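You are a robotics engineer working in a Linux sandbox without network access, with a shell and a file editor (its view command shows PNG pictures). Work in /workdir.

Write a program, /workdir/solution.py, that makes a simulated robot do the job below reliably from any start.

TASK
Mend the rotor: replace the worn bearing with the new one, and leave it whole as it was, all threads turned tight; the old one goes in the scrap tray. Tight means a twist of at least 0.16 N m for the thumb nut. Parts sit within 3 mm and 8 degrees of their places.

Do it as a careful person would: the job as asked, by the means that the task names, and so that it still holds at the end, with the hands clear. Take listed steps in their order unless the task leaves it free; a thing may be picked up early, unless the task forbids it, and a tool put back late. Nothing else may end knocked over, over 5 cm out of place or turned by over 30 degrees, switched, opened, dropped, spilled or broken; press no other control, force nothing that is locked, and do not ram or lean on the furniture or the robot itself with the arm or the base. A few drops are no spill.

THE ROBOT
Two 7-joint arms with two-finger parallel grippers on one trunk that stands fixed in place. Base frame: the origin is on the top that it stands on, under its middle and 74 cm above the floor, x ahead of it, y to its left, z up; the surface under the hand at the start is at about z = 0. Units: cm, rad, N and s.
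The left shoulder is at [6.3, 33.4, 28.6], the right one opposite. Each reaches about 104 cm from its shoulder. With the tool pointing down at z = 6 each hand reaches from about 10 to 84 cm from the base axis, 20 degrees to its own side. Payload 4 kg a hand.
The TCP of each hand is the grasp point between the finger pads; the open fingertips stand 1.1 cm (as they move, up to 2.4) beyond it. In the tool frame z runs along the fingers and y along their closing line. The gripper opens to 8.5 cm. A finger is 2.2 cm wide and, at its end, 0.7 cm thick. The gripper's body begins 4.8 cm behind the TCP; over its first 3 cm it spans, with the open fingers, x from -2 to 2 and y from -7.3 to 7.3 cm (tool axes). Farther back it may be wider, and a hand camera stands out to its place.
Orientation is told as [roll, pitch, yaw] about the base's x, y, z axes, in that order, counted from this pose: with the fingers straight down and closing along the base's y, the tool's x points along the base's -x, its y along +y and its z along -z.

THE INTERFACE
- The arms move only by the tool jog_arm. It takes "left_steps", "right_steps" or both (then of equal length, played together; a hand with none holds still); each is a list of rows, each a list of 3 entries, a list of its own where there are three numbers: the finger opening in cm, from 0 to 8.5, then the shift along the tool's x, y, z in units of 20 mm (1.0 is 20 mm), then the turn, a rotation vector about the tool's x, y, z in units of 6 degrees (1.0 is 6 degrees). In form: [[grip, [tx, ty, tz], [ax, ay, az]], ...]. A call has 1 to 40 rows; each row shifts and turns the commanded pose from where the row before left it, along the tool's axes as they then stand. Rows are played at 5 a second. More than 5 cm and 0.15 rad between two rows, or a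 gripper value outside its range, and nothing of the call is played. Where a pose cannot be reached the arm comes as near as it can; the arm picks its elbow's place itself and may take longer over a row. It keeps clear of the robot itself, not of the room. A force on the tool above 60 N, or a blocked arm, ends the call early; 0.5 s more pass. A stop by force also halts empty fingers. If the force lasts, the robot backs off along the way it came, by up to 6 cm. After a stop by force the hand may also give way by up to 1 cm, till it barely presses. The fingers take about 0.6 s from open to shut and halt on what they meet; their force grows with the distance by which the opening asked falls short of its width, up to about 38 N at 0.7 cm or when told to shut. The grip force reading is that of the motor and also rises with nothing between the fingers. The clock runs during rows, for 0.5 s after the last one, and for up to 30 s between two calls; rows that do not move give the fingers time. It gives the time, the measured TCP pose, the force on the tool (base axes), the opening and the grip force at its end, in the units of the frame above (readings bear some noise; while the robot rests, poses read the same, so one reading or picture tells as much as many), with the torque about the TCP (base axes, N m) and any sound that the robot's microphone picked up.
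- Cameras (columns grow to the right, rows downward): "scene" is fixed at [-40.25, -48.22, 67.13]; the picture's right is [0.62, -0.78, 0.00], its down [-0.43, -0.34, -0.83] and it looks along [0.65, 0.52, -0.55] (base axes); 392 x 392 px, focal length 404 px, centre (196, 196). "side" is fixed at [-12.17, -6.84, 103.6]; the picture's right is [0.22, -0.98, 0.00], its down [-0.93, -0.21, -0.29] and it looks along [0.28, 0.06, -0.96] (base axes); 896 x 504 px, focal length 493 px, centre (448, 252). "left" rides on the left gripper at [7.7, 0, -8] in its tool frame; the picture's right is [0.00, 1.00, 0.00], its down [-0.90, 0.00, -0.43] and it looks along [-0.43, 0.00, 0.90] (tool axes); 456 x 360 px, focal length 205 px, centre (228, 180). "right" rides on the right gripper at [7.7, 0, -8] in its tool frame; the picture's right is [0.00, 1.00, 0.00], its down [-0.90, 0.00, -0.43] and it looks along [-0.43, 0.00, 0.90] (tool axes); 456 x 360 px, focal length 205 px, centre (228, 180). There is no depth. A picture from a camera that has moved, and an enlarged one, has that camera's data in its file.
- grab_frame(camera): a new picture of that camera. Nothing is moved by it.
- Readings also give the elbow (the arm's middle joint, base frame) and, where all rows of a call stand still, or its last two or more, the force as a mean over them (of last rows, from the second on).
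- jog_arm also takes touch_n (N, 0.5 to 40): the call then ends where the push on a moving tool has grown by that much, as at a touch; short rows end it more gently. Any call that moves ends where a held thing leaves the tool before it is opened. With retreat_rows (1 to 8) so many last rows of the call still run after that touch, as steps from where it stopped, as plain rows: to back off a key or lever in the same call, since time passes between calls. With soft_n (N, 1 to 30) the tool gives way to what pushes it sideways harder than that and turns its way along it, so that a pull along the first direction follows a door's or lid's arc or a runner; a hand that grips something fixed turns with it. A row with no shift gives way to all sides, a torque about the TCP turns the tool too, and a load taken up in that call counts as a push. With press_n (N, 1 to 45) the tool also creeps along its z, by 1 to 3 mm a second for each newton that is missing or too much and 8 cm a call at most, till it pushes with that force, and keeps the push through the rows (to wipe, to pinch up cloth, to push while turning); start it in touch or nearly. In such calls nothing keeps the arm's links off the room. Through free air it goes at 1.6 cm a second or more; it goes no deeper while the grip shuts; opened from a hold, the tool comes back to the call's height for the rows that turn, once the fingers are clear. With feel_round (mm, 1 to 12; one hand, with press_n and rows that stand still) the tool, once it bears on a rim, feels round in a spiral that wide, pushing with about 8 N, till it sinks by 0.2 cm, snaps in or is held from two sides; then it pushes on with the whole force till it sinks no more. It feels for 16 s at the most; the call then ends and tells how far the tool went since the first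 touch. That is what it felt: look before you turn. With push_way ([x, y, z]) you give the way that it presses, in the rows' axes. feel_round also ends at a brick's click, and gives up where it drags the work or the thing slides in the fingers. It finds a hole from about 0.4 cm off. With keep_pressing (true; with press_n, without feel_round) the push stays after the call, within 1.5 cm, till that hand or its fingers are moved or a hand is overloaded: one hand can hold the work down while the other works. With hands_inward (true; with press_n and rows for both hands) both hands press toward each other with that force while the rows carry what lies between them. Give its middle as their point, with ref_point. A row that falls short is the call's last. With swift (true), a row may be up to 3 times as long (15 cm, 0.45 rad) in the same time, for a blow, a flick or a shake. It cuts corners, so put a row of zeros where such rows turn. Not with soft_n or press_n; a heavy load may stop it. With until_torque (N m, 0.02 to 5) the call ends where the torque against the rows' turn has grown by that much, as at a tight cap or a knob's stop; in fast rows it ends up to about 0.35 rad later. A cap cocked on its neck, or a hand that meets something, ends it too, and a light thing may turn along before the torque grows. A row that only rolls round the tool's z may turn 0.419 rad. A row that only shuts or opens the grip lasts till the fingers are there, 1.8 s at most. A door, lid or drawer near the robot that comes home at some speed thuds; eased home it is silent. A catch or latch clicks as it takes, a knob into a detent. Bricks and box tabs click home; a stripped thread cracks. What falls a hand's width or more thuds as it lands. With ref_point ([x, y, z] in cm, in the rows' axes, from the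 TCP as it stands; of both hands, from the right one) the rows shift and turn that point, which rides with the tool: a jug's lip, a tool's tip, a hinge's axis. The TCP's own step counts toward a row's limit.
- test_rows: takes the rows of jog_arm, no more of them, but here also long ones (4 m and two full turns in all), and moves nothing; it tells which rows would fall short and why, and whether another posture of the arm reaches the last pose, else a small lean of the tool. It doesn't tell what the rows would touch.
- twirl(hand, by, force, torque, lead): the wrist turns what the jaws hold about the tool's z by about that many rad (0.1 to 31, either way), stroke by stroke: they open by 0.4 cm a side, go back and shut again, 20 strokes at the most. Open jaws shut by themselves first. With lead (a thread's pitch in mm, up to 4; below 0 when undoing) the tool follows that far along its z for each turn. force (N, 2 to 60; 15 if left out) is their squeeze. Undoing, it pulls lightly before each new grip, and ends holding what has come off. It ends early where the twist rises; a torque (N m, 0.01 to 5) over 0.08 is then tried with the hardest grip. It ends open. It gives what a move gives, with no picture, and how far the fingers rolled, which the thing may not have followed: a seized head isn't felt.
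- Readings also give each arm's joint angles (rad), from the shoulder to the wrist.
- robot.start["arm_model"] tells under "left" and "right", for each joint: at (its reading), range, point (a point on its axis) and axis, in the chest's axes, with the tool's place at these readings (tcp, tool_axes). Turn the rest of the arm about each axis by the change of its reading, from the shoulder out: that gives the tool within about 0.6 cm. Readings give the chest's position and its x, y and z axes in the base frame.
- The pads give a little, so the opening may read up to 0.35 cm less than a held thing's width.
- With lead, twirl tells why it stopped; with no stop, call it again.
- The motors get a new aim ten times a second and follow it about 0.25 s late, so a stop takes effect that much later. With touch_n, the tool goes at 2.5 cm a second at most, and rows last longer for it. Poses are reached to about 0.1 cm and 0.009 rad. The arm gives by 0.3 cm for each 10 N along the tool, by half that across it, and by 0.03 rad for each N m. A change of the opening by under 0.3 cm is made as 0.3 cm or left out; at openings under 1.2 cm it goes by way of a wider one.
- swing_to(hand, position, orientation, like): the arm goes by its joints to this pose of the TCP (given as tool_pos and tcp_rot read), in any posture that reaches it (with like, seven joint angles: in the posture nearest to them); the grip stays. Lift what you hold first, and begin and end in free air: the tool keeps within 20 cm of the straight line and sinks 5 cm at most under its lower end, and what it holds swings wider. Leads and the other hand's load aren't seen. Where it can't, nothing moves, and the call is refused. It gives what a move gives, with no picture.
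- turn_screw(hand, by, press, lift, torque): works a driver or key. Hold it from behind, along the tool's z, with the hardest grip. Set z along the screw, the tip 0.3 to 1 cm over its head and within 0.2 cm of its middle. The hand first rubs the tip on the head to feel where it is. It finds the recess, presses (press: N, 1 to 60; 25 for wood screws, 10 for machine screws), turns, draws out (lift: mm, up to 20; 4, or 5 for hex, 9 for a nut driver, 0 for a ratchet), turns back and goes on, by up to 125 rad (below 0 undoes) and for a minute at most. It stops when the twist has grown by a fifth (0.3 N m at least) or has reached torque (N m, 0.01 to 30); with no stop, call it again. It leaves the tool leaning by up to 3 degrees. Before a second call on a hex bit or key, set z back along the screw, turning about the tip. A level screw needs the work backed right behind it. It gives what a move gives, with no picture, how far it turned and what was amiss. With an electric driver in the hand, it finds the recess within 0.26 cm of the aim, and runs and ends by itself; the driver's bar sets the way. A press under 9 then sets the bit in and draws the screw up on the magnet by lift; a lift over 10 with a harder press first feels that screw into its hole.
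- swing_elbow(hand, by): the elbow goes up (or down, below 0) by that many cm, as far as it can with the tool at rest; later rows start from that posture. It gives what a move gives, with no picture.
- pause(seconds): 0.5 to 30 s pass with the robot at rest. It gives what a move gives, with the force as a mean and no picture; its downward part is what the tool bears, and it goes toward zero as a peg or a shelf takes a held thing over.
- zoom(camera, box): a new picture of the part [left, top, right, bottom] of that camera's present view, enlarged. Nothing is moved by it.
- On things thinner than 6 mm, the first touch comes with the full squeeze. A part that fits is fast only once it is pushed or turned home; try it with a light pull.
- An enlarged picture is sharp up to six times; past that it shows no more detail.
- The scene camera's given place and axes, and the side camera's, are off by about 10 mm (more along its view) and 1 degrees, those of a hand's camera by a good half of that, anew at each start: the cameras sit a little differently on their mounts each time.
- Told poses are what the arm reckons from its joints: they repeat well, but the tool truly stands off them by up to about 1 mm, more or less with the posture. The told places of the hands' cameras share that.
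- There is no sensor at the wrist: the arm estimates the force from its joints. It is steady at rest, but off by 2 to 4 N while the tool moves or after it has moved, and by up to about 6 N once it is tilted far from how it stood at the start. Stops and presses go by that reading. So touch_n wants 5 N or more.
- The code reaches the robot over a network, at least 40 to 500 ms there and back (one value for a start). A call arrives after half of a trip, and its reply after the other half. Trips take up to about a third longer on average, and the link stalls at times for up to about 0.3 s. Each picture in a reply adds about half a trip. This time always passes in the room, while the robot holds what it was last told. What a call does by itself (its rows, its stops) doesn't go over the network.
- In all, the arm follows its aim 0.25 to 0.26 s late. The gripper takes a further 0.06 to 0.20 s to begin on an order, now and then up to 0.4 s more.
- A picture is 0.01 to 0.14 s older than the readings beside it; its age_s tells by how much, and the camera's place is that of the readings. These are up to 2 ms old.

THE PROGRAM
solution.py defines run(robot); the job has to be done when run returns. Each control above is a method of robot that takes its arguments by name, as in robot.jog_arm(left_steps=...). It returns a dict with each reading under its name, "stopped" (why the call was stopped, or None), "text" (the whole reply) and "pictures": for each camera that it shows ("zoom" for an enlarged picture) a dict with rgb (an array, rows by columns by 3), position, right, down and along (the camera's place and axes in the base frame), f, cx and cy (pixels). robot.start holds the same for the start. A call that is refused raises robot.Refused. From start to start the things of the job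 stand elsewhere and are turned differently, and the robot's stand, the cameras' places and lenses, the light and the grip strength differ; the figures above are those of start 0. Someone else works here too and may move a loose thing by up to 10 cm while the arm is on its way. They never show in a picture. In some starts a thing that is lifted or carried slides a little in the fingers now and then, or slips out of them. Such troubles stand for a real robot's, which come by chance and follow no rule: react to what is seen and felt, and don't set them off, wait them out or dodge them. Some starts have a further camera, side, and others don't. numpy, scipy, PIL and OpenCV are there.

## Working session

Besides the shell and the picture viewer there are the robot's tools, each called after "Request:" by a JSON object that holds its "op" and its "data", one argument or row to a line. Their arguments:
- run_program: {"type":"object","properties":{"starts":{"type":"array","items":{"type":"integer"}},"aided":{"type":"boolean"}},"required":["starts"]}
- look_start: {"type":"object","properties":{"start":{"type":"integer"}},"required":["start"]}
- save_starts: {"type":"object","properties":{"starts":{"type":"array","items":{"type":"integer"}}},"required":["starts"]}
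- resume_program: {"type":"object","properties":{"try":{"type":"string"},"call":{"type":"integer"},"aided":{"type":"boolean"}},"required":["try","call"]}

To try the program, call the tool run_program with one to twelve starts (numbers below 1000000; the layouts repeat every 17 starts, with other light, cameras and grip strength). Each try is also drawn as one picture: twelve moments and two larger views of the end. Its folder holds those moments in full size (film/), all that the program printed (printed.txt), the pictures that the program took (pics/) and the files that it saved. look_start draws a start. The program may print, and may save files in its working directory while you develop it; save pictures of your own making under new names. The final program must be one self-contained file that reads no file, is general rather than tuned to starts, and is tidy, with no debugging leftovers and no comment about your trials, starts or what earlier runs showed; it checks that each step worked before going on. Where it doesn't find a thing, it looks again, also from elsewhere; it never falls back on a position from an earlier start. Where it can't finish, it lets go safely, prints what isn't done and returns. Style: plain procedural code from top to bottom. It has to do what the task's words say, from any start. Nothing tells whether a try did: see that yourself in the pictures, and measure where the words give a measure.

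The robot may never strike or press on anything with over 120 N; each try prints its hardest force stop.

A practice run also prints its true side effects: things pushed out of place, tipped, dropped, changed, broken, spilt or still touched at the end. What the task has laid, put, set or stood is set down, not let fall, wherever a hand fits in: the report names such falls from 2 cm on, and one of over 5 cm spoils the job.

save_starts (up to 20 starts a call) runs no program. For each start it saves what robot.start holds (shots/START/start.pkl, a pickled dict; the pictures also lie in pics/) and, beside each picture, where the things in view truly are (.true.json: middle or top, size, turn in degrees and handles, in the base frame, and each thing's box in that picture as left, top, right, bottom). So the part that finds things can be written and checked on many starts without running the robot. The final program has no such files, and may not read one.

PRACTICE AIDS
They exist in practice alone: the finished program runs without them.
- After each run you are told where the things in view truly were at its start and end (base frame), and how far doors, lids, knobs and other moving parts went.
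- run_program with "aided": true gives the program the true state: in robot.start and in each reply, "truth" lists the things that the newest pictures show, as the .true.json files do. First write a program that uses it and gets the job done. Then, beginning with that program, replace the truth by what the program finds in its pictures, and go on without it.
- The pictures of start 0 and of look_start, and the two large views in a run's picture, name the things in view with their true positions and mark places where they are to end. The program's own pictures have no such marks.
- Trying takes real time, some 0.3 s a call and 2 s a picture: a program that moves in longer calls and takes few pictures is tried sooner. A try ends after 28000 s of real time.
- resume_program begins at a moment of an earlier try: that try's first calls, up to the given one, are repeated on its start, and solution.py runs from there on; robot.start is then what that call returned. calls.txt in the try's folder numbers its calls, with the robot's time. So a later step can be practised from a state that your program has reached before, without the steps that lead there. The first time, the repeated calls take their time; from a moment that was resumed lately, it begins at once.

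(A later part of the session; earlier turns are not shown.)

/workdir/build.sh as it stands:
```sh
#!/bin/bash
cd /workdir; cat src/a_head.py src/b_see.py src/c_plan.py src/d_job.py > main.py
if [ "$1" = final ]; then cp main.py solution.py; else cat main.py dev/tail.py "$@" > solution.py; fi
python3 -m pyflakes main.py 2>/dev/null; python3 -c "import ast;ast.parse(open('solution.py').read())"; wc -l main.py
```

```bash
cd /workdir; sed -n 1,350p src/d_job.py
```

```text
# ---------------------------------------------------------------- finding things and planning

def best_spots(job, views, name):
    spots = [(doubt + (0 if job.spindle is None else np.linalg.norm(place - job.spindle) / 60), place)
             for view in views for doubt, place in colour_spots(job, view, name)]
    return [place for doubt, place in sorted(spots, key=lambda spot: spot[0]) if doubt < 1.9]


def search_views(job, middle):
    """Pictures from the fixed cameras, then from the hand at one point after another round the middle."""
    for camera in job.fixed_cameras:
        yield grab(job, camera)
    for aside in [np.zeros(3)] + [20 * heading(yaw) for yaw in (0, 60, 120, -60, -120)]:
        view = look_down(job, middle + aside, 34)
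        if view:
            yield view


def find_rotor(job, views):
    spots = best_spots(job, views, NUT)
    if not spots:
        shift(job, max(38 - job.pos[2], 0) * UP)
        spots = next(filter(None, (best_spots(job, [view], NUT) for view in search_views(job, 20 * heading(0)))), None)
    if not spots:
        raise Stuck("the rotor's nut is nowhere to be seen")
    job.spindle = at_height(spots[0], 0)


def hand_cost(job, hand):
    """How badly a hand gets at the spindle and at the things on the table."""
    trial = supposing(job, hand=hand)
    sites = [(2, name, job.spindle + PARTS[name].top * UP) for name in (NUT, WASH, WORN)]
    sites += [(1, NEW, guesses[0]) for guesses in job.first_guesses.values() if guesses]
    total = np.linalg.norm(job.spindle - job.bases[hand]) / 100
    for weight, name, face in sites:
        costs = np.min([hold.dislike + site_costs(trial, hold, face, ALL_YAWS, [ROTOR]) for hold in HOLDS[name]], 0)
        total += weight * (min(costs.min(), 20) + np.minimum(costs, 10).mean())
    return total


def fit_camera(job, sightings):
    """Fit the spindle's place and the way the hand's camera sits to the pixels at which the nut was seen."""
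    def misses(x):
        job.mount_fault[job.hand] = x[:6]
        nut = np.append(x[6:], SPINDLE_TOP)
        seen = [(project(job, view, nut) - pixel) / view.f * np.linalg.norm(nut - view.origin) / 0.04
                for view, pixel in sightings]
        return np.concatenate(seen + [x[:3] / 0.6, x[3:6] / 0.01])

    fit = optimize.least_squares(misses, np.r_[np.zeros(6), job.spindle[:2]], loss="soft_l1", f_scale=2)
    job.mount_fault[job.hand], job.spindle = fit.x[:6], np.append(fit.x[6:], 0)


def sight_nut(job, sightings, search):
    face = at_height(job.spindle, SPINDLE_TOP)
    view = close_up(job, face, search + 2)
    face = find_face(job, view, NUT, face, search)
    if face is not None:
        sightings.append((view, project(job, view, face)))
        fit_camera(job, sightings)


def survey(job):
    """Look at the rotor from all round, first from high up, then from close by."""
    facing = azimuth(job.spindle - job.bases[job.hand])
    side = np.sign(reading(job, "joint angles")[6] * job.senses[job.hand]) or 1
    sectors = [facing + side * middle + np.array([0, -15, 15]) for middle in (120, 0, -120)]
    sightings = []
    job.opening = 6.0
    shift(job, max(36 - job.pos[2], 0) * UP)
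    for yaws in sectors:
        view = look_down(job, job.spindle, 36, yaws, back=0)
        if view is None:
            continue
        job.overviews.append(view)
        spots = best_spots(job, [view], NUT)
        if spots and not sightings:
            job.spindle = at_height(spots[0], 0)
        sight_nut(job, sightings, 1.5)
    if not sightings:
        raise Stuck("the nut isn't where it seemed to be")
    update_map(job)
    for yaws, along in zip(sectors[::-1], (4, -4, 0)):
        for hold in HOLDS[NUT]:
            face = at_height(job.spindle, SPINDLE_TOP)
            yaw = approach(job, hold, face + 3 * UP, np.r_[yaws, yaws[0] - 30, yaws[0] + 30], [ROTOR], 0)
            if yaw is not None:
                sight_nut(job, sightings, 1.0)
                if approach(job, hold, face + 0.4 * UP - along * heading(yaw), yaw, [ROTOR], 0) is not None:
                    sight_nut(job, sightings, 1.0)
                break
    if len(sightings) < 4:
        raise Stuck("the nut can't be seen from enough sides")
    for name in STACK + [WORN]:
        face = at_height(job.spindle, PARTS[name].top)
        yaw = arm_yaw(job, job.overviews, name, face) if PARTS[name].reach else 0
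        job.places[name], job.seats[name] = SimpleNamespace(face=face, yaw=yaw), SimpleNamespace(face=face, yaw=yaw)
    job.seats[NEW] = job.seats[WORN]


def recognise(job, view, name, guess, search, yaw):
    """The place of a thing that lies within so many cm of the guess in a picture of the hand's camera, or None."""
    if name == TRAY:
        return find_outline(job, view, name, guess)
    face = find_face(job, view, name, at_height(guess, PARTS[name].height), search)
    others = [place for other, place in job.places.items() if other != TRAY and not on_spindle(job, place)]
    if face is None or any(np.linalg.norm((place.face - face)[:2]) < 2 for place in others):
        return None
    return SimpleNamespace(face=face, yaw=arm_yaw(job, [view], name, face, yaw) if PARTS[name].reach else 0)


def locate(job, name, guesses, yaw=0):
    """Find a thing on the table: over each guess first, then wherever any camera shows it.

    The ends of a spray arm look alike; it is taken to point about as it last did.
    """
    def over(guess):
        for back, turns in ((3, ALL_YAWS), (7, ALL_YAWS[3:-2])):
            view = look_down(job, guess, back=back, yaws=yaw_and_tilt(job.axes)[0] + turns)
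            place = view and recognise(job, view, name, guess, 13, yaw)
            if view and not job.held:
                job.overviews.append(view)
            if place:
                if name != TRAY and np.linalg.norm((place.face - job.spindle)[:2]) < 2.5:
                    place.face = job.seats[name].face
                job.places[name] = place
                return True
        return False

    job.places.pop(name, None)
    if any(over(guess) for guess in guesses[:2]):
        return
    for view in search_views(job, guesses[0] if guesses else job.spindle):
        if name == TRAY or PARTS[name].colour:
            guesses = best_spots(job, [view], name)
        else:
            place = view.camera == job.hand and recognise(job, view, name, job.pos, 22, yaw)
            guesses = [place.face] if place else []
        if any(over(guess) for guess in guesses[:1]):
            return
    raise OutOfReach(f"the {name} is nowhere to be seen")


def yaws_for(hold, place):
    return np.array([place.yaw + hold.skew]) if PARTS[hold.name].reach else ALL_YAWS


def tray_place(job):
    return SimpleNamespace(face=at_height(job.places[TRAY].face, TRAY_FLOOR + PARTS[WORN].height), yaw=0)


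def hold_cost(job, hold, place, skip):
    return hold.dislike + site_costs(job, hold, place.face, yaws_for(hold, place), skip).min()


def choose_hold(job, name, place, skip):
    """The best way to hold a part at that place, with a strong liking for the way that is in use."""
    liked = job.held or job.holds.get(name)
    holds = sorted(HOLDS[name], key=lambda hold: hold_cost(job, hold, place, skip) - DETOUR * (hold is liked))
    for attempt, hold in enumerate(holds[:1] + holds):
        if attempt == 1:
            look_down(job, place.face, 28)
        if approach(job, hold, place.face, yaws_for(hold, place), skip) is not None:
            return hold
    raise OutOfReach(f"the hand can't get at the {name}")


def choose_strokes(job):
    """The way to hold the nut and the range of yaws through which the hand can turn it."""
    face, best = job.seats[NUT].face, (0, None)
    for hold in HOLDS[NUT]:
        yaws = azimuth(job.spindle - job.bases[job.hand]) + np.arange(-180, 181, 10)
        costs = site_costs(job, hold, face, yaws, [ROTOR])
        runs, count = ndimage.label(costs < 6)
        if not count:
            continue
        run = yaws[runs == np.bincount(runs[runs > 0]).argmax()]
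        run = run[max(len(run) - 23, 0) // 2:][:23]
        middle = approach(job, hold, face, run[len(run) // 4:len(run) - len(run) // 4:2], [ROTOR])
        if middle is None:
            continue
        pos, axes = hold_pose(hold, face, middle)
        route = find_route(job, at_height(pos, TRAVEL_HEIGHT), axes)[::-4][::-1] + [(pos, axes)]
        ends = []
        for end in (run[0], run[-1]):
            while abs(end - middle) > 5 and not in_reach(
                    job, route + [hold_pose(hold, face, yaw) for yaw in np.linspace(middle, end, 12)]):
                end -= 10 * np.sign(end - middle)
            ends.append(end)
        merit = ends[1] - ends[0] - 15 * hold.dislike
        if merit > best[0]:
            best = merit, (hold, ends)
        if merit >= 150:
            break
    if not best[1]:
        raise Stuck("the hand has no room to turn the nut")
    job.holds[NUT], job.stroke = best[1]


def feel_table(job, point):
    """Touch down with the shut fingers; tells whether the table reaches the point, or None if the hand doesn't."""
    place = SimpleNamespace(face=at_height(point, PARTS[RING].height))
    job.opening = 0
    for hold in HOLDS[RING][:2]:
        if hold_cost(job, hold, place, STACK) < 8 and approach(job, hold, place.face, ALL_YAWS, STACK, 2.0) is not None:
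            found = lower(job, hold_pose(hold, place.face, 0)[0][2] + 0.03) > -0.35
            rise(job)
            return found
    return None


def rate_spots(job, name, holds):
    """Places and yaws for a part on bare table, and how bad each is for the room around it and for these holds."""
    part, spheres, later = PARTS[name], part_spheres(name, 0), supposing(job, reserved=job.spots)
    faces = level_grid(at_height(job.spindle, part.height), 40, 2).reshape(-1, 3)
    faces = faces[map_value(job, job.bare_room, faces) > part.radius + 1]
    yaws = ALL_YAWS if part.reach else np.zeros(1)
    faces, yaws = np.repeat(faces, len(yaws), 0), np.tile(yaws, len(faces))
    outline = faces[:, None] + heading(yaws)[:, None] * spheres[:, :1]
    room = np.minimum(gaps(later, outline, [name], from_above=True), map_value(job, job.bare_room, outline) + 1.5)
    room = (np.minimum(room, np.linalg.norm(outline - job.spindle, axis=-1) - 7) - spheres[:, 3]).min(1)
    faces, yaws, room = faces[room > 2.2], yaws[room > 2.2], room[room > 2.2]
    leeway = gaps(supposing(job, places=job.seats), faces, [], from_above=True)
    costs = np.maximum(5 - room, 0) ** 2 / 3 + np.maximum(13 - leeway, 0) / 2
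    costs += np.linalg.norm(faces - job.spindle, axis=1) / 12 + abs(wrapped(yaws - job.seats[name].yaw)) / 75
    costs += sum(np.maximum(20 - np.linalg.norm(faces - base, axis=1), 0) / 2 for base in job.bases.values())
    swept = np.linspace(job.bases[job.hand], np.linspace(job.spindle, faces, 8), 8) + 48 * UP
    costs += np.maximum(8 - mast_gaps(swept).min((0, 1)), 0)
    for hold in holds:
        skews = [hold.skew] if part.reach else ALL_YAWS[::3]
        costs += np.min([site_costs(later, hold, faces, yaws + skew, [name], loaded=True) for skew in skews], 0)
    return faces, yaws, costs


def can_bring(job, hold, spot):
    return approach(supposing(job, held=hold), hold, spot.face, yaws_for(hold, spot), [hold.name]) is not None


def choose_spot(job, *holds):
    """Set aside a piece of table where a part can be held in these ways; tells whether there is one.

    Where the table's edge isn't known, an empty hand feels for it.
    """
    name = holds[0].name
    faces, yaws, costs = rate_spots(job, name, holds)
    for _ in range(30):
        outside, outward = beyond(job.table, faces)
        outside += PARTS[name].radius + 0.5
        totals = costs + np.where(outside > 0, UNFIT if job.held else 1 + outside / 6, 0)
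        for edge, direction in job.edges:
            totals += UNFIT * (outside > 0) * ((faces - edge) @ direction > 0.3 * np.linalg.norm(faces - edge, axis=1))
        if not len(totals) or totals.min() >= UNFIT:
            break
        best = totals.argmin()
        spot, direction = SimpleNamespace(face=faces[best], yaw=yaws[best]), np.append(outward[best], 0)
        point = spot.face + direction * (PARTS[name].radius + 4.5)
        if not job.held:
            approach(job, holds[0], job.seats[name].face, yaws_for(holds[0], job.seats[name]), [ROTOR], 99)
        reachable = all(can_bring(job, hold, spot) for hold in holds)
        if reachable and outside[best] <= 0:
            job.spots[name] = spot
            return True
        found = feel_table(job, point) if reachable else None
        near = np.linalg.norm(faces - spot.face, axis=1) < 5
        if not reachable:
            costs[near & (abs(wrapped(yaws - spot.yaw)) < 40)] = UNFIT
        elif found is None:
            costs[near & (outside > 0)] = UNFIT
        elif found:
            job.table += list(point - 2 * direction + heading(ALL_YAWS[::6]))
        else:
            job.edges.append((spot.face - 2 * direction, direction))
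    return False


def plan(job):
    for name in (NEW, TRAY):
        locate(job, name, best_spots(job, job.overviews, name) or job.first_guesses[name])
    update_map(job)
    feet = [(np.zeros(3), 5), (job.spindle, 4), (job.places[NEW].face, 2), (job.places[TRAY].face, 3.5)]
    for middle, radius in feet + [(base, 4.5) for base in job.bases.values()]:
        job.table += list(middle + radius * heading(ALL_YAWS[::3]))
    for name in (WASH, RINSE, RING, SPACER, WORN, NEW):
        job.holds[name] = choose_hold(job, name, job.seats[name], [ROTOR])
    for name in (WASH, RINSE):
        hold, seat = job.holds[name], job.seats[name]
        yaws = seat.yaw + np.array([0, -3, 3])  # an arm that touches the robot goes back on a little clear of it
        seat.yaw = yaws[(site_costs(job, hold, seat.face, yaws + hold.skew, [ROTOR], loaded=True) >= UNFIT).argmin()]
    choose_strokes(job)
    for name in (WASH, RINSE, NUT, RING, SPACER):
        if not choose_spot(job, job.holds[name]):
            raise Stuck(f"there is no room to lay down the {name}")


# ---------------------------------------------------------------- handling the parts

def grip(job, hold):
    """Shut the fingers; tells whether they have the part between them."""
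    set_fingers(job, 0)
    if abs(reading(job, "width") - hold.width) < 0.4:
        job.held = hold
    else:
        set_fingers(job, hold.width + FINGER_GAP)
    return bool(job.held)


def let_go(job):
    """Open the fingers where the part rests, and note its place."""
    hold, job.held = job.held, None
    place = SimpleNamespace(face=job.pos + job.axes @ hold.offset, yaw=yaw_and_tilt(job.axes)[0] - hold.skew)
    if not on_spindle(job, place):
        place.face[2] = PARTS[hold.name].height
    elif hold.name != NUT:
        place.face = job.seats[hold.name].face
    job.places[hold.name] = place
    set_fingers(job, hold.width + FINGER_GAP)


def pick(job, name):
    """Go down on a part, grip it and lift it clear; tells whether that worked."""
    part, place = PARTS[name], job.places[name]
    mounted = on_spindle(job, place)
    skip = [ROTOR if mounted else name]
    hold = choose_hold(job, name, place, skip)
    job.opening = hold.width + FINGER_GAP
    yaw = approach(job, hold, place.face, yaws_for(hold, place), skip, 3.2)
    if yaw is None:
        hold.dislike += DETOUR / 2 + 1
        return False
    face = job.seats[name].face
    if not mounted:
        face = find_face(job, close_up(job, place.face, part.radius + 1.5), name, place.face, 1.5)
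        if face is None:
            return False
        face[2] = max(face[2], part.height)
    if part.reach:
        yaw = arm_yaw(job, [grab(job)], name, face, place.yaw, 12) + hold.skew
    pos, axes = hold_pose(hold, face, yaw)
    move(job, [(pos + 2.6 * UP, axes)])
    move(job, [(pos, axes)], step=0.5, touch_n=9)
    if job.pos[2] > pos[2] + 0.4 or not grip(job, hold):
        return False
    if not (rise(job, touch_n=15) if mounted else rise(job)):
        hold.dislike += DETOUR / 2 + 1
        lower(job, pos[2])
        let_go(job)
    return bool(job.held)


def take(job, name):
```

```bash
cd /workdir; sed -n 351,700p src/d_job.py; cat dev/tail.py
```

```text
    """Get a part into the hand from the spindle or the table, looking for it anew after a miss."""
    if name not in job.places:
        locate(job, name, [])
    for attempt in range(6):
        place = job.places[name]
        if undo_nut(job) if name == NUT and on_spindle(job, place) else pick(job, name):
            del job.places[name]
            return
        if attempt or not on_spindle(job, place):
            locate(job, name, [place.face], place.yaw)
    raise OutOfReach(f"the {name} can't be gripped")


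def set_down(job, place, skip):
    """Set the held part down at a place; tells whether it came to rest there."""
    hold = job.held
    yaw = approach(job, hold, place.face, yaws_for(hold, place), skip, 3.3)
    if yaw is None or not -0.5 < lower(job, hold_pose(hold, place.face, yaw)[0][2]) < PARTS[hold.name].bite:
        return False
    let_go(job)
    rise(job)
    return True


def lay_aside(job):
    """Lay the held part on the table, if possible where it can be taken in the way that is needed next."""
    name = job.held.name
    regrip = job.held is not job.holds[name]
    if regrip:
        job.spots.pop(name, None)
    for _ in range(4):
        if not (name in job.spots or regrip and choose_spot(job, job.held, job.holds[name]) or choose_spot(job, job.held)):
            break
        if set_down(job, job.spots[name], [name]):
            return True
        taken = job.spots.pop(name).face
        grid = level_grid(job.spindle, MAP_HALF, MAP_STEP)
        job.bare_room = np.minimum(job.bare_room, np.maximum(np.linalg.norm(grid - taken, axis=-1) - 6, 0))
    raise Stuck(f"the {name} can't be laid down")


def scrap(job):
    """Lay the held bearing in the tray; tells whether it is seen to lie there."""
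    locate(job, TRAY, [job.places[TRAY].face])
    job.holds[WORN] = choose_hold(job, WORN, tray_place(job), [])
    if job.held is not job.holds[WORN] or not set_down(job, tray_place(job), []):
        return False
    laid = job.places[WORN].face
    locate(job, TRAY, [laid])
    tray = job.places[TRAY]
    face = find_face(job, job.overviews[-1], WORN, tray_place(job).face, 5)
    if face is not None and (abs((face - tray.face) @ heading(tray.yaw + np.array([0, 90])).T) < TRAY_HALF - 1.5).all():
        return True
    locate(job, WORN, [laid])
    return False


def centre_over_spindle(job, yaws):
    """Bring the held part over the spindle by sight; tells whether it still sits in the fingers as it should."""
    hold = job.held
    if hold is not job.holds[hold.name] or approach(job, hold, job.seats[hold.name].face, yaws, [ROTOR], 99) is None:
        return False
    expected = job.pos + job.axes @ hold.offset
    face = find_face(job, close_up(job, expected, PARTS[hold.name].radius + 1), hold.name, expected, 1.0)
    if face is None or np.linalg.norm(face - expected) > 0.3:
        return False
    goal = at_height(job.spindle, SPINDLE_TOP + PARTS[hold.name].height + 0.8)
    return shift(job, goal - (face + expected) / 2, step=2.0)


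def slide_on(job, face, slack):
    """Slide the held part down the spindle, feeling round if it is held up; tells whether its top got to face."""
    height = hold_pose(job.held, face, 0)[0][2]
    short = lower(job, height)
    if short > slack:
        shift(job, 0, press_n=8, feel_round=3, push_way=(-UP @ job.axes).tolist())
        read_pose(job)
        short = lower(job, height)
    return -0.5 < short < slack


def mount(job):
    """Put the held part on its seat; tells whether it sits right. A hold that keeps failing is given up."""
    hold, name, seat = job.held, job.held.name, job.seats[job.held.name]
    job.holds[name] = choose_hold(job, name, seat, [ROTOR])
    if not (centre_over_spindle(job, yaws_for(hold, seat)) and slide_on(job, seat.face, 0.6)):
        hold.dislike += DETOUR / 2 + 1
        job.holds[name] = choose_hold(job, name, seat, [ROTOR])
        return False
    let_go(job)
    if not rise(job):
        return False
    if PARTS[name].reach:
        job.places[name].yaw = arm_yaw(job, [grab(job)], name, seat.face, seat.yaw, 20)
        return abs(job.places[name].yaw - seat.yaw) < 3.2
    return True


def find_again(job):
    """Look for the part that has slipped from the fingers, unless it must have slid back down the spindle."""
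    name, yaw = job.held.name, yaw_and_tilt(job.axes)[0] - job.held.skew
    print(f"The {name} has slipped from the fingers.")
    last = SimpleNamespace(face=job.pos + job.axes @ job.held.offset, yaw=yaw)
    job.held = None
    set_fingers(job, 6.0)
    if on_spindle(job, last) and last.face[2] < SPINDLE_TOP + PARTS[name].height + 1:
        job.places[name] = SimpleNamespace(face=job.seats[name].face, yaw=yaw)
    else:
        locate(job, name, [last.face], yaw)


def carry(job, name, deliver):
    """Take a part and deliver it. After a slip it is looked for, after a miss laid down, and then taken anew."""
    for _ in range(8):
        try:
            take(job, name)
            if deliver(job):
                return
            if job.held:
                lay_aside(job)
        except Slipped:
            find_again(job)
    raise Stuck(f"the {name} didn't get to its place")


def fitted(job):
    """The parts that are on the spindle above the bearing, from the top down."""
    return [name for name in STACK if name in job.places and on_spindle(job, job.places[name])]


def carry_anyhow(job, name, deliver):
    """Carry a part. If it has got under the spray arms, take them off for as long as it takes to fetch it."""
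    try:
        if deliver is not lay_aside or name in fitted(job):
            carry(job, name, deliver)
    except OutOfReach:
        others = fitted(job)
        if job.held or name in others or not others:
            raise
        for other in others + [name]:
            carry(job, other, lay_aside)
        if deliver is not lay_aside:
            for other in others[::-1]:
                carry(job, other, mount)
            carry(job, name, deliver)


# ---------------------------------------------------------------- the nut

def turn_hand(job, face, start, end, **guards):
    """Turn the hand about the spindle between two yaws; a held nut follows its thread. Tells the yaw reached."""
    hold = job.holds[NUT]
    lead = PITCH / 360 if job.held else 0
    yaws = np.linspace(start, end, int(abs(end - start) / (8 if hold.tilt else 14)) + 2)
    poses = [hold_pose(hold, face + UP * lead * (yaw - start), yaw) for yaw in yaws]
    if not move(job, poses, turn=0.145 if hold.tilt else 0.4, **guards):
        end = (start + end) / 2 + wrapped(yaw_and_tilt(job.axes)[0] - (start + end) / 2)
    face += UP * lead * (end - start)
    return end


def nut_is_free(job):
    """Pull lightly at the held nut."""
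    pos, before = job.pos, reading(job, "contact_force")[2]
    shift(job, 0.35 * UP, still=2)
    free = reading(job, "contact_force")[2] > min(before, 0) - 5
    free = free and shift(job, 0.8 * UP, step=0.3, touch_n=10)
    if not free:
        move(job, [(pos, job.axes)])
    return free


def undo_nut(job):
    """Turn the nut off stroke by stroke and keep hold of it; tells whether the fingers found it."""
    hold, (first, last) = job.holds[NUT], job.stroke
    face = job.seats[NUT].face + UP * PITCH * job.nut_turns
    job.opening = hold.width + FINGER_GAP
    if approach(job, hold, face, (first + last) / 2, [ROTOR], 2.0) is None:
        raise Stuck("the hand can't get at the nut")
    turn_hand(job, face + 2 * UP, (first + last) / 2, first)
    move(job, [hold_pose(hold, face, first)], step=0.5, touch_n=9)
    while job.nut_turns < 10:
        if not grip(job, hold):
            return False
        yaw = turn_hand(job, face, first, last)
        job.nut_turns += (yaw - first) / 360
        if nut_is_free(job):
            return True
        let_go(job)
        turn_hand(job, face, yaw, first)
    raise Stuck("the nut doesn't come off")


def start_nut(job):
    """Set the held nut on the spindle and turn it until the thread has caught; tells whether it has."""
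    hold, (first, last) = job.held, job.stroke
    if not centre_over_spindle(job, last):
        return False
    for _ in range(1 + int(720 / (last - first))):
        if not slide_on(job, job.seats[NUT].face + UP * PITCH * job.nut_turns, 0.35):
            return False
        shift(job, -0.2 * UP)
        yaw = turn_hand(job, job.pos + job.axes @ hold.offset, last, first, until_torque=0.5)
        shift(job, 0.2 * UP)
        if not nut_is_free(job):
            let_go(job)
            return True
        turn_hand(job, job.pos + job.axes @ hold.offset, yaw, last)
    return False


def tighten_nut(job):
    """Run the nut down and nip it up until it is felt to bear a firm twist."""
    hold, (first, last) = job.holds[NUT], job.stroke
    face = at_height(job.spindle, job.places[NUT].face[2])
    yaw = (first + last) / 2 + wrapped(yaw_and_tilt(job.axes)[0] - (first + last) / 2)
    turns, nips, firm = 0, 0, 0
    while turns < job.nut_turns + 2:
        if yaw < first + 8:
            yaw = turn_hand(job, face, yaw, last)
        if not grip(job, hold):
            raise Stuck("the nut can't be gripped")
        goal = yaw - 8 if nips else first
        guards = {} if nips else {"until_torque": float(np.clip(reading(job, "grasp_force") / 100, 0.22, 0.35))}
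        reached = turn_hand(job, face, yaw, goal, still=2, **guards)
        face[2] = max(face[2], SPINDLE_TOP)
        turns, yaw, twist = turns + (yaw - reached) / 360, reached, reading(job, "moment")[2]
        let_go(job)
        twist -= reading(job, "moment")[2]
        firm += twist > 0.22
        if firm >= 2:
            return
        if twist > 0.15 or reached != goal:
            nips = 5
        elif nips:
            nips -= 1
            firm *= nips > 0
    raise Stuck("the nut isn't felt to be tight")


def check_rotor(job):
    """Look whether the nut is down where it was and both arms point as they did."""
    face = job.seats[NUT].face
    view = look_down(job, job.spindle, 24, back=-4)
    if view:
        seen = find_face(job, close_up(job, face, 3), NUT, face, 1.0)
        if seen is None or np.linalg.norm(seen - face) > 0.2:
            raise Stuck("the nut isn't seen down on its seat")
        for name in (RINSE, WASH):
            seat = job.seats[name]
            if abs(arm_yaw(job, [view], name, seat.face, seat.yaw, 20) - seat.yaw) > 7:
                raise Stuck(f"the {name} doesn't point as it did")


# ---------------------------------------------------------------- the job

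def new_job(robot):
    start = robot.start
    job = SimpleNamespace(robot=robot, reply=start, hand="right", held=None, bumps=0, bases={}, senses={}, parked={},
                          lenses={}, white={}, mount_fault={}, overviews=[], big_room=None, bare_room=None, table=[],
                          indoors=[], edges=[], spindle=None, places={}, seats={}, spots={}, reserved={}, holds={}, stroke=None,
                          nut_turns=0.0, fixed_cameras=[name for name in ("scene", "side") if name in start["pictures"]])
    for hand in ("left", "right"):
        use_hand(job, hand)
        model, lens = start["arm_model"][hand], make_view(job, start["pictures"][hand], hand)
        job.bases[hand] = at_height(np.add(model["point"][0], start["chest position"]), 0)
        job.senses[hand] = np.sign(model["axis"][0][2])
        lens.origin, lens.axes = job.axes.T @ (lens.origin - job.pos), job.axes.T @ lens.axes
        job.lenses[hand] = lens
        for point in (job.bases[hand], reading(job, "elbow"), job.pos):
            job.indoors += list(point + 5 * heading(ALL_YAWS[::3]))
    job.indoors += [MAST_HEAD] + [np.array(start["pictures"][camera]["position"]) for camera in job.fixed_cameras]
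    return job


def get_ready(job):
    views = [make_view(job, picture, camera) for camera, picture in job.robot.start["pictures"].items()]
    find_rotor(job, views)
    job.first_guesses = {name: best_spots(job, views, name) for name in (NEW, TRAY)}
    for hand in sorted(job.bases, key=lambda hand: hand_cost(job, hand)):
        change_hands(job, hand)
        try:
            survey(job)
            return plan(job)
        except Stuck as trouble:
            print(f"With the {hand} hand {trouble}.")
            job.spots.clear()
            job.holds.clear()
    raise Stuck("neither hand can do the job")


def give_up(job):
    """Lay down what is in the hand, if there is room for it, and draw the hand back."""
    job.bumps = min(job.bumps, 3)
    try:
        if job.held:
            lay_aside(job)
    except Slipped:
        job.held = None
    except Stuck:
        print(f"The {job.held.name} stays in the hand.")
    with suppress(Stuck, Slipped):
        rise(job)


def run(robot):
    job = new_job(robot)
    steps = [("find the things and plan", get_ready)]
    steps += [(f"take off the {name}", carry_anyhow, name, lay_aside) for name in STACK]
    steps += [(f"put the {WORN} in the {TRAY}", carry, WORN, scrap)]
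    steps += [(f"fit the {name}", carry_anyhow, name, mount) for name in [NEW] + STACK[:0:-1]]
    steps += [("start the thumb nut", carry_anyhow, NUT, start_nut), ("tighten the thumb nut", tighten_nut),
              ("check the rotor", check_rotor)]
    for index, (_, action, *details) in enumerate(steps):
        try:
            action(job, *details)
        except (Stuck, Slipped, robot.Refused) as trouble:
            print(f"Stopped: {str(trouble) or 'a part has slipped'}.")
            print("Not done:", "; ".join(step[0] for step in steps[index:]) + ".")
            give_up(job)
            return
    print("The rotor is mended and the worn bearing lies in the scrap tray.")


# ======== DEV ONLY ========
import time as _t, pickle as _pk, traceback as _tb
np.set_printoptions(precision=2, suppress=True, linewidth=200)
_S = SimpleNamespace(depth=0, truth={}, t0=_t.time(), n=0, job=None, clock=0)
_F = open('log.txt', 'w')
def _log(*a): print(f'{_S.clock:6.1f} #{_S.n:<4d}' + '  ' * _S.depth, *a, flush=True, file=_F)
def _short(v):
    if isinstance(v, SimpleNamespace):
        if hasattr(v, 'rgb'): return f'<view {v.camera}>'
        if hasattr(v, 'skew'): return f'<hold {v.name} t{v.tilt} a{v.along} s{v.skew}>'
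        if hasattr(v, 'face'): return f'<place {v.face} {v.yaw:.1f}>'
    if isinstance(v, np.ndarray) and v.size > 6: return f'<{v.shape}>'
    if isinstance(v, list) and v and isinstance(v[0], tuple): return f'[{len(v)}]'
    if isinstance(v, list): return '[' + ','.join(_short(x) for x in v[:3]) + ']'
    if isinstance(v, tuple): return '(' + ','.join(_short(x) for x in v[:3]) + ')'
    if isinstance(v, float): return f'{v:.2f}'
    if callable(v): return v.__name__
    return str(v)
def _true(name):
    t = _S.truth.get(name)
    return '' if not t else f"TRUE {t.get('centre', t.get('top'))} yaw {t['yaw']} tilt {t.get('tilt')}"
def _wrap(name, enter=False, extra=None):
    f = globals()[name]
    def g(job, *a, **k):
        _S.job = job
        txt = name + '(' + ', '.join(_short(x) for x in a) + ''.join(f', {x}={_short(y)}' for x, y in k.items()) + ')'
        if enter: _log(txt)
        _S.depth += 1
        try: r = f(job, *a, **k)
        finally: _S.depth -= 1
        if not enter or extra or r is not None: _log(('  end ' + name if enter else txt), '->', _short(r), extra(job, r, *a) if extra else '')
        return r
    g.__name__ = name; globals()[name] = g
def _state(job, *a):
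    return f"p={reading(job,'tool_pos')} F={reading(job,'contact_force')} M={reading(job,'moment')} w={reading(job,'width')} g={reading(job,'grasp_force')} " + (_true(job.held.name) if job.held else '')
def _fit(j, s):
    nut = at_height(j.spindle, SPINDLE_TOP)
    return f'S={j.spindle[:2]} ' + ' '.join(str(np.round(100 * (back_project(j, v, p, SPINDLE_TOP) - nut)[:2]).astype(int)) for v, p in s) if len(s) > 7 else ''
def _dump(job, *a):
    d = {k: v for k, v in vars(job).items() if k not in ('robot', 'reply')}
    d['reply'] = {k: v for k, v in job.reply.items() if k != 'pictures'}; d['truth'] = _S.truth
    _pk.dump(d, open('job.pkl', 'wb')); return ''
for _n in 'carry take pick locate find_again undo_nut start_nut tighten_nut check_rotor stand_aside scrap lay_aside mount'.split(): _wrap(_n, True)
_wrap('survey', True, lambda j, r: f"S={j.spindle} {_true(NUT)} fault={j.mount_fault[j.hand]*[1,1,1,100,100,100]} rinse {j.seats[RINSE].yaw} {_true(RINSE)} wash {j.seats[WASH].yaw} {_true(WASH)}" + _dump(j))
_wrap('update_map', False, _dump); _wrap('slide_on', True); _wrap('centre_over_spindle', False, _state); _wrap('plan', True, _dump)
_wrap('hand_cost'); _wrap('change_hands', True); _wrap('choose_hold'); _wrap('fit_camera', False, lambda j, r, s: _fit(j, s)); _wrap('feel_table'); _wrap('nut_is_free', False, _state)
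_wrap('choose_strokes', False, lambda j, r: f'{_short(j.holds[NUT])} {np.array(j.stroke)}')
_wrap('choose_spot', False, lambda j, r, h, *a: _short(j.spots.get(h.name)))
_wrap('find_face', False, lambda j, r, v, n, *a: _true(n)); _wrap('arm_yaw', False, lambda j, r, v, n, *a: _true(n))
_wrap('find_outline', False, lambda j, r, v, n, *a: _true(n))
_wrap('lower', False, _state); _wrap('grip', False, _state); _wrap('turn_hand', False, lambda j, r, *a: (_state(j) if j.held else '') + (f" q={reading(j,'joint angles')}" if j.holds[NUT].tilt else ''))
_wrap('let_go', False, lambda j, r: f"Mz={reading(j,'moment')[2]} " + ' '.join(f'{n}: {_true(n)}' for n, p in list(j.places.items())[-1:]))
_wrap('approach', False, lambda j, r, *a: f"q={reading(j,'joint angles')}")
class _Robot:
    def __init__(s, robot): s._r = robot; s.start = robot.start; s.Refused = robot.Refused; s._note(robot.start)
    def _note(s, r):
        _S.clock = r.get('clock', _S.clock)
        for t in r.get('truth', []) or []: _S.truth[t['name']] = t
    def __getattr__(s, name):
        def call(**k):
            try: r = getattr(s._r, name)(**k)
            except s.Refused as e: _log('   REFUSED', name, str(e)[:200]); raise
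            _S.n += 1; s._note(r)
            ex = [l[:170] for l in r['text'].split('\n') if l and not l.startswith(('left_', 'right_', 'chest', 'clock', 'right joints', 'left joints', 'truth'))]
            if name == 'test_rows':
                if 'every row is in reach' not in r['text']: _log('   test:', r['text'][r['text'].find('('):][:110].replace('\n', ' '))
            elif name == 'swing_to':
                j = _S.job; h = j.hand
                _log('   elbow', j.reply[h + '_elbow'], '->', r[h + '_elbow'], 'dp', np.subtract(r[h + '_tool_pos'], j.pos), 'dt', round(r['clock'] - j.reply['clock'], 1), np.array(j.reply[h + '_joint angles']), np.array(r[h + '_joint angles']), ex[:1])
            elif name in ('jog_arm', 'swing_to'):
                ex = [l for l in ex if 'as much as was asked' not in l and not l.startswith(('hardest press', 'stops so far'))]
                if ex: _log('   !!', name, ex)
            return r
        return call
_run = run
def run(robot):
    try: _run(_Robot(robot))
    except Exception: print(_tb.format_exc())
    _log('END real', round(_t.time() - _S.t0), 'cpu', round(_t.process_time()))
    for n in list(PARTS) + [TRAY]: _log(n, _true(n))
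```

```bash
cd /workdir; ./build.sh; awk 'length>120{print FILENAME": "FNR": "length}' src/*.py; cat dev/mk.sh; cat dev/ed.py; cat dev/lg.sh; cat dev/x_drop.py | head -150
```

```text
1471 main.py
src/c_plan.py: 126: 122
src/d_job.py: 382: 123
src/d_job.py: 611: 128
src/d_job.py: 612: 121
#!/bin/bash
# mk.sh RUN...   (PATCH=file to inject)
cd /workdir; one(){ r=$1; mkdir -p runs/mock_${r#*_}; o=$(python3 dev/mock.py $r $PATCH 2>&1 | cut -c1-260); echo "== $r
$o
$(grep "choose_spot\|feel_t\|choose_str" runs/mock_${r#*_}/log.txt | cut -c14-190 | sed 's/(\([a-z ]*\).*) ->/(\1)/; s/choose_//; s/None//; s/<place//; s/spot//' | tr -s ' '| tr '\n' ';')
$(grep "choose_hold" runs/mock_${r#*_}/log.txt | sed 's/.*-> <hold//' | awk '!s[$0]++' | grep -v "t0 a0" | tr -d '\n') $(grep END runs/mock_${r#*_}/log.txt)"; }
export -f one; printf '%s\n' "$@" | xargs -P2 -I{} bash -c 'one {}'
def sub(path, old, new, count=1):
    s=open(path).read()
    assert s.count(old)>=1, (path, old)
    assert count!=1 or s.count(old)==1, ('multi', old)
    open(path,'w').write(s.replace(old,new))
def func(path, name, new):
    s=open(path).read()
    i=s.index(f'def {name}('); j=s.find('\n\n\n',i)
    if j<0: j=len(s)-1
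    open(path,'w').write(s[:i]+new.strip('\n')+s[j:])
A,B,C,D=[f'/workdir/src/{n}.py' for n in ('a_head','b_see','c_plan','d_job')]
T='/workdir/dev/tail.py'
#!/bin/bash
# lg.sh RUN from to width
f=/workdir/runs/$1/log.txt
awk -v a=${2:-0} -v b=${3:-99999} '$1+0>=a && $1+0<=b' $f | sed -e 's/  \+/ /g; s/\[ /[/g; s/<hold /</g; s/TRUE/T/g; s/thumb nut/nut/g; s/rinse arm/rinse/g; s/wash arm/wash/g; s/slide ring/ring/g; s/ bearing//g; s/<view [a-z]*>, //; s/<(24,)>/all/; s/ tilt 0//; s/\. \]/]/g; s/the commanded pose is now the measured one//; s/-> None //' | cut -c1-${4:-190}

def _tr(name):
    t = _S.truth[name]; return np.array(t.get('centre', t.get('top')), float), t['yaw'], t.get('tilt') or 0
def _push(job, name, middle, way):
    part = PARTS[name]; job.opening = 0
    start = at_height(middle - (part.height / 2 + 2.6) * heading(way), 2 * part.radius - 0.6 + 0.83)
    for hold in HOLDS[RING][:2]:
        if approach(job, hold, start, way + np.arange(0, 360, 90), [name], 0) is not None:
            _log('PUSH', shift(job, (1.5 + 2 * part.radius) * heading(way), step=0.4, touch_n=10), _state(job)); rise(job); return True
    return False
def _look(job, name):
    job.opening = 6.0
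    for k in range(2):
        look_down(job, _tr(name)[0]) if k else look_down(job, job.pos)
    _log('LANDED', name, _S.truth[name]); return _tr(name)
def _exp(robot):
    job = new_job(robot); get_ready(job)
    for name in STACK: carry_anyhow(job, name, lay_aside)
    _dump(job); _log('EXPERIMENT')
    rng = np.random.default_rng(int(abs(job.spindle[0]) * 1e4))
    lost = set()
    for name, roll in [(WASH, 0), (SPACER, 0), (RINSE, 0), (NUT, 0), (WASH, 0), (RING, 0), (WASH, 0), (SPACER, 0), (WASH, 0), (SPACER, 70), (NUT, 70), (RINSE, 70), (WASH, 70), (RING, 80)]:
        if name in lost: continue
        try:
            take(job, name); hold = job.held; spot = job.spots[name]
            approach(job, hold, spot.face, yaws_for(hold, spot), [name], 99)
            yaw = yaw_and_tilt(job.axes)[0]; pose = job.pos, job.axes; sign = 0
            if roll:
                sign = 1 if (job.axes[:, 1] @ (job.spindle + 30 * heading(azimuth(job.places[TRAY].face * 0 + job.bases[job.hand] - job.pos)) - job.spindle)) > 0 else -1
                ok = False
                for sign in (sign, -sign):
                    axes = job.axes @ Rotation.from_euler('x', sign * roll, degrees=True).as_matrix()
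                    low = at_height(job.pos, 6.5)
                    pts = low + hand_spheres(hold.width + 1.3)[:, :3] @ axes.T
                    room = (gaps(job, pts, [name]) - hand_spheres(5)[:, 3]).min(); big = (map_value(job, job.big_room, pts) - 4).min()
                    _log('roll', sign, room, big)
                    if room > 1 and big > 0 and in_reach(job, [(job.pos, axes), (low, axes)]): ok = True; break
                if not ok: lay_aside(job); continue
                move(job, [(job.pos, axes)]); move(job, [(low, axes)], step=0.5, touch_n=10)
                top = job.axes @ attitude(0, hold.tilt).T @ UP
                _log('TOP POINTS', name, azimuth(top), top)
                job.held = None; set_fingers(job, hold.width + 2.5); shift(job, 13 * UP); move(job, [pose])
            else:
                job.held = None; set_fingers(job, hold.width + rng.choice([0.15, 0.3, 1.0])); shift(job, 0, still=3)
                _log('DROPPED', name, _short(hold), job.opening)
            middle, tyaw, tilt = _look(job, name)
            if 45 < tilt < 135:
                close_up(job, middle, PARTS[name].reach / 2 + 3)
                view = grab(job); place = find_outline(job, view, name, middle)
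                ayaw = azimuth(top) + 90 if roll else tyaw
                for side in (90, -90): look_down(job, middle + 12 * heading(ayaw + side), back=7)
                if place and abs(wrapped(place.yaw - ayaw, 180)) < 40: ayaw += wrapped(place.yaw - ayaw, 180)
                _push(job, name, middle, ayaw + 90)
                middle, tyaw, tilt = _look(job, name)
            if tilt > 45 and not (tilt > 135 and not PARTS[name].reach): lost.add(name); job.places[name] = SimpleNamespace(face=at_height(middle, 4), yaw=tyaw); continue
            locate(job, name, [middle], tyaw)
        except Slipped: find_again(job)
        except Stuck as e: _log('STUCK', e); lost.add(name); job.held = None; set_fingers(job, 6)
_run = _exp
```

```bash
cd /workdir; cat dev/mock.py; cat dev/ld.py
```

```text
"""Runs the program against a fake robot (kinematics only) with the pictures of an earlier run."""
import sys, pickle, glob, os; sys.path.insert(0,'/workdir'); os.makedirs('/workdir/runs/mock_'+sys.argv[1].split('_')[1],exist_ok=True); os.chdir('/workdir/runs/mock_'+sys.argv[1].split('_')[1])
import numpy as np
from types import SimpleNamespace
from scipy.spatial.transform import Rotation
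import solution as m
run=sys.argv[1]; n=int(run.split('start')[1]); n=n if os.path.exists(f'/workdir/shots/{n}') else n%17
old=SimpleNamespace(**pickle.load(open(glob.glob(f'/workdir/runs/{run}')[0]+'/job.pkl','rb')))
st=pickle.load(open(f'/workdir/shots/{n}/start.pkl','rb'))
stat=SimpleNamespace(out=(-99,0),swings=0,flip=0,limit=0,stray=0,swdev=0,rej=0,n=0,room=(9,0),mast=(99,0))
FREE=[True]
class R:
    class Refused(Exception): pass
    def __init__(s):
        s.start=st; s.r={k:v for k,v in st.items()}; s.r['stopped']=None; s.r['text']=''; s.r['clock']=0; s.turn=0; s.w=8.5
    def pose(s,h): return np.array(s.r[h+'_tool_pos'],float), Rotation.from_euler('xyz',s.r[h+'_tcp_rot']).as_matrix()@m.attitude(180)
    def put(s,h,p,A,q):
        j=m._S.job; s.r=dict(s.r); s.r[h+'_tool_pos']=p.tolist(); s.r[h+'_tcp_rot']=Rotation.from_matrix(A@m.attitude(180).T).as_euler('xyz').tolist()
        s.r[h+'_joint angles']=list(q); s.r[h+'_elbow']=m.arm_at(j,q)[0][3].round(1).tolist()
    def play(s,h,rows,real):
        p,A=s.pose(h); j=m.supposing(m._S.job,hand=h); q=np.array(s.r[h+'_joint angles']); rg=np.array(st['arm_model'][h]['range']); bad=False
        for g,t,a in rows:
            k=int(max(np.linalg.norm(t)*2/4,np.linalg.norm(a)*6/10))+1; p0,A0=p,A
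            for f in np.arange(1,k+1)/k:
                p=p0+A0@np.array(t)*2*f; A=A0@Rotation.from_rotvec(np.radians(np.array(a)*6*f)).as_matrix()
                q=m.solve_joints(j,q,p,A,FREE[0]); bad|=bool(((q<rg[:,0]-0.05)|(q>rg[:,1]+0.05)).any()); q=np.clip(q,rg[:,0]-.3,rg[:,1]+.3)
                if real and j.bare_room is not None:
                    P=m.arm_at(j,q)[0]; o=m.beyond(j.indoors+j.table,P[[3,5]])[0].max()+5
                    if o>stat.out[0]: stat.out=(round(o,1),round(s.r['clock']),P[[3,5],:2].round().tolist())
                    if p[2]>19.2 and j.hand==h:
                        sp=m.hand_spheres(5)
                        if j.held:
                            ld=m.part_spheres(j.held.name,-j.held.skew); ld[:,:3]=j.held.offset+ld[:,:3]@m.attitude(0,j.held.tilt); sp=np.vstack([sp,ld])
                        rm=(m.gaps(j,p+sp[:,:3]@A.T,[])-sp[:,3]).min()
                        if rm<stat.room[0]: stat.room=(round(rm,1),round(s.r['clock']))
                        rm=m.mast_gaps(np.vstack([np.linspace(P[1],P[3],9),np.linspace(P[3],P[5],9)])).min()
                        if rm<stat.mast[0]: stat.mast=(round(rm,1),round(s.r['clock']))
                    stat.stray=max(stat.stray,round(m.elbow_stray(j,q))); stat.flip+=q[5]<0; q[5]<0 and m._log('FLIP',p,m.yaw_and_tilt(A),q); stat.n+=1
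        return p,A,q,bad
    def jog_arm(s,left_steps=None,right_steps=None,**k):
        h='left' if left_steps else 'right'; s.r=dict(s.r,stopped=None)
        rows=left_steps or right_steps; assert len(rows)<=40
        for g,t,a in rows:
            assert np.linalg.norm(t)*2<=5 and 0<=g<=8.5
            assert np.radians(np.linalg.norm(a)*6)<=(0.15 if np.hypot(*a[:2])>1e-3 else 0.419),a
        p,A,q,bad=s.play(h,rows,True); stat.limit+=bad
        if bad: m._log('LIMIT',q)
        if k.get('touch_n')==5 and (p-old.spindle)@m.heading({3:225,12:135,6:0,9:0,16:0}.get(n%17,180))<17.8: p[2]+=0.6; s.r['stopped']='touch'
        s.put(h,p,A,q); s.r[h+'_width']=g if g else s.w; s.r['clock']+=0.5+0.2*len(rows)
        s.r[h+'_moment']=[0,0,0.3 if g==0 else 0]; s.r[h+'_grasp_force']=30
        return s.r
    def test_rows(s,left_steps=None,right_steps=None):
        bad=s.play('left' if left_steps else 'right',left_steps or right_steps,False)[3]; stat.rej+=bad
        return {'text':'(joint at its end)' if bad else 'every row is in reach'}
    def swing_to(s,hand,position,orientation,like):
        j=m._S.job; p,A=np.array(position),Rotation.from_euler('xyz',orientation).as_matrix()@m.attitude(180); q=np.array(like); q0=np.array(s.r[hand+'_joint angles']); rg=np.array(st['arm_model'][hand]['range'])
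        for _ in range(3): q=m.solve_joints(j,q,p,A)
        if ((q<rg[:,0])|(q>rg[:,1])).any(): m._log('SWING OUT OF RANGE',q0,q); raise s.Refused('range')
        if j.bare_room is not None: stat.swdev=max(stat.swdev,round(np.linalg.norm(m.arm_at(j,(q+q0)/2)[0][7]-p),1))
        P=np.array([m.arm_at(j,q0+(q-q0)*f)[0][7] for f in np.linspace(0,1,9)])-p
        if j.bare_room is not None and np.linalg.norm(P,axis=1).max()>2.5: m._log('DEV',P[np.linalg.norm(P,axis=1).argmax()].round(1),'dip',P[:,2].min().round(1),'at',p.round(),j.held and j.held.name,q0,q)
        stat.swings+=1; s.put(hand,p,A,q); s.r['clock']+=2; return s.r
    def grab_frame(s,camera): return {'pictures':st['pictures'],'text':''}
    def zoom(s,camera,box): return {'pictures':{'zoom':st['pictures'][camera]},'text':''}
rob=R()
_g=m.grip
def grip(job,hold): rob.w=hold.width; return _g(job,hold)
m.grip=grip
m.find_face=lambda job,view,name,guess,search: guess
m.arm_yaw=lambda job,views,name,face,guess=None,span=0: old.seats[name].yaw if guess is None else guess
m.find_outline=lambda job,view,name,guess: old.places[m.TRAY]
def sight(job,s,search): s.append(0); job.spindle=old.spindle
m.sight_nut=sight
_u=m.update_map
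def um(job):
    t=m.supposing(job,overviews=old.overviews,mount_fault=old.mount_fault); _u(t); job.big_room,job.bare_room=t.big_room,t.bare_room; job.mount_fault=old.mount_fault; m._dump(t)
m.update_map=um
_b=m.best_spots
m.best_spots=lambda job,views,name: [m.at_height(old.truth[name].get('centre',old.truth[name].get('top')),1.2)] if name!=m.NUT else [old.spindle]
cnt=[0]
def free(job): cnt[0]+=1; return cnt[0]==10
m.nut_is_free=free
_hc=m.hand_cost
m.hand_cost=lambda job,hand: _hc(job,hand)-1000*(hand==old.hand)
_pl=m.plan
def pl(job):
    _pl(job); os.system('cp job.pkl plan.pkl')
m.plan=pl
if len(sys.argv)>2: exec(open(sys.argv[2]).read())
m.run(rob)
m._dump(m._S.job)
print(str(vars(stat)).replace('np.float64','').replace('np.int64',''))
import pickle, json, glob, re, sys
import numpy as np
from PIL import Image
sys.path.insert(0,'/workdir')
for n in ('a_head','b_see','c_plan','d_job'): exec(open(f'/workdir/src/{n}.py').read())
np.set_printoptions(precision=2,suppress=True,linewidth=200)
def ldjob(run):
    d=pickle.load(open(f'/workdir/runs/{run}/job.pkl','rb')); return SimpleNamespace(**d)
def ldview(job,run,num):
    f=glob.glob(f'/workdir/runs/{run}/pics/{num:03d}_*.png')[0] if isinstance(num,int) else num
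    p=json.load(open(f[:-4]+'.json')); p['rgb']=np.array(Image.open(f).convert('RGB'))
    cam=f[:-4].split('_')[-1]
    return make_view(job,p,job.hand if cam=='zoom' else cam)
```

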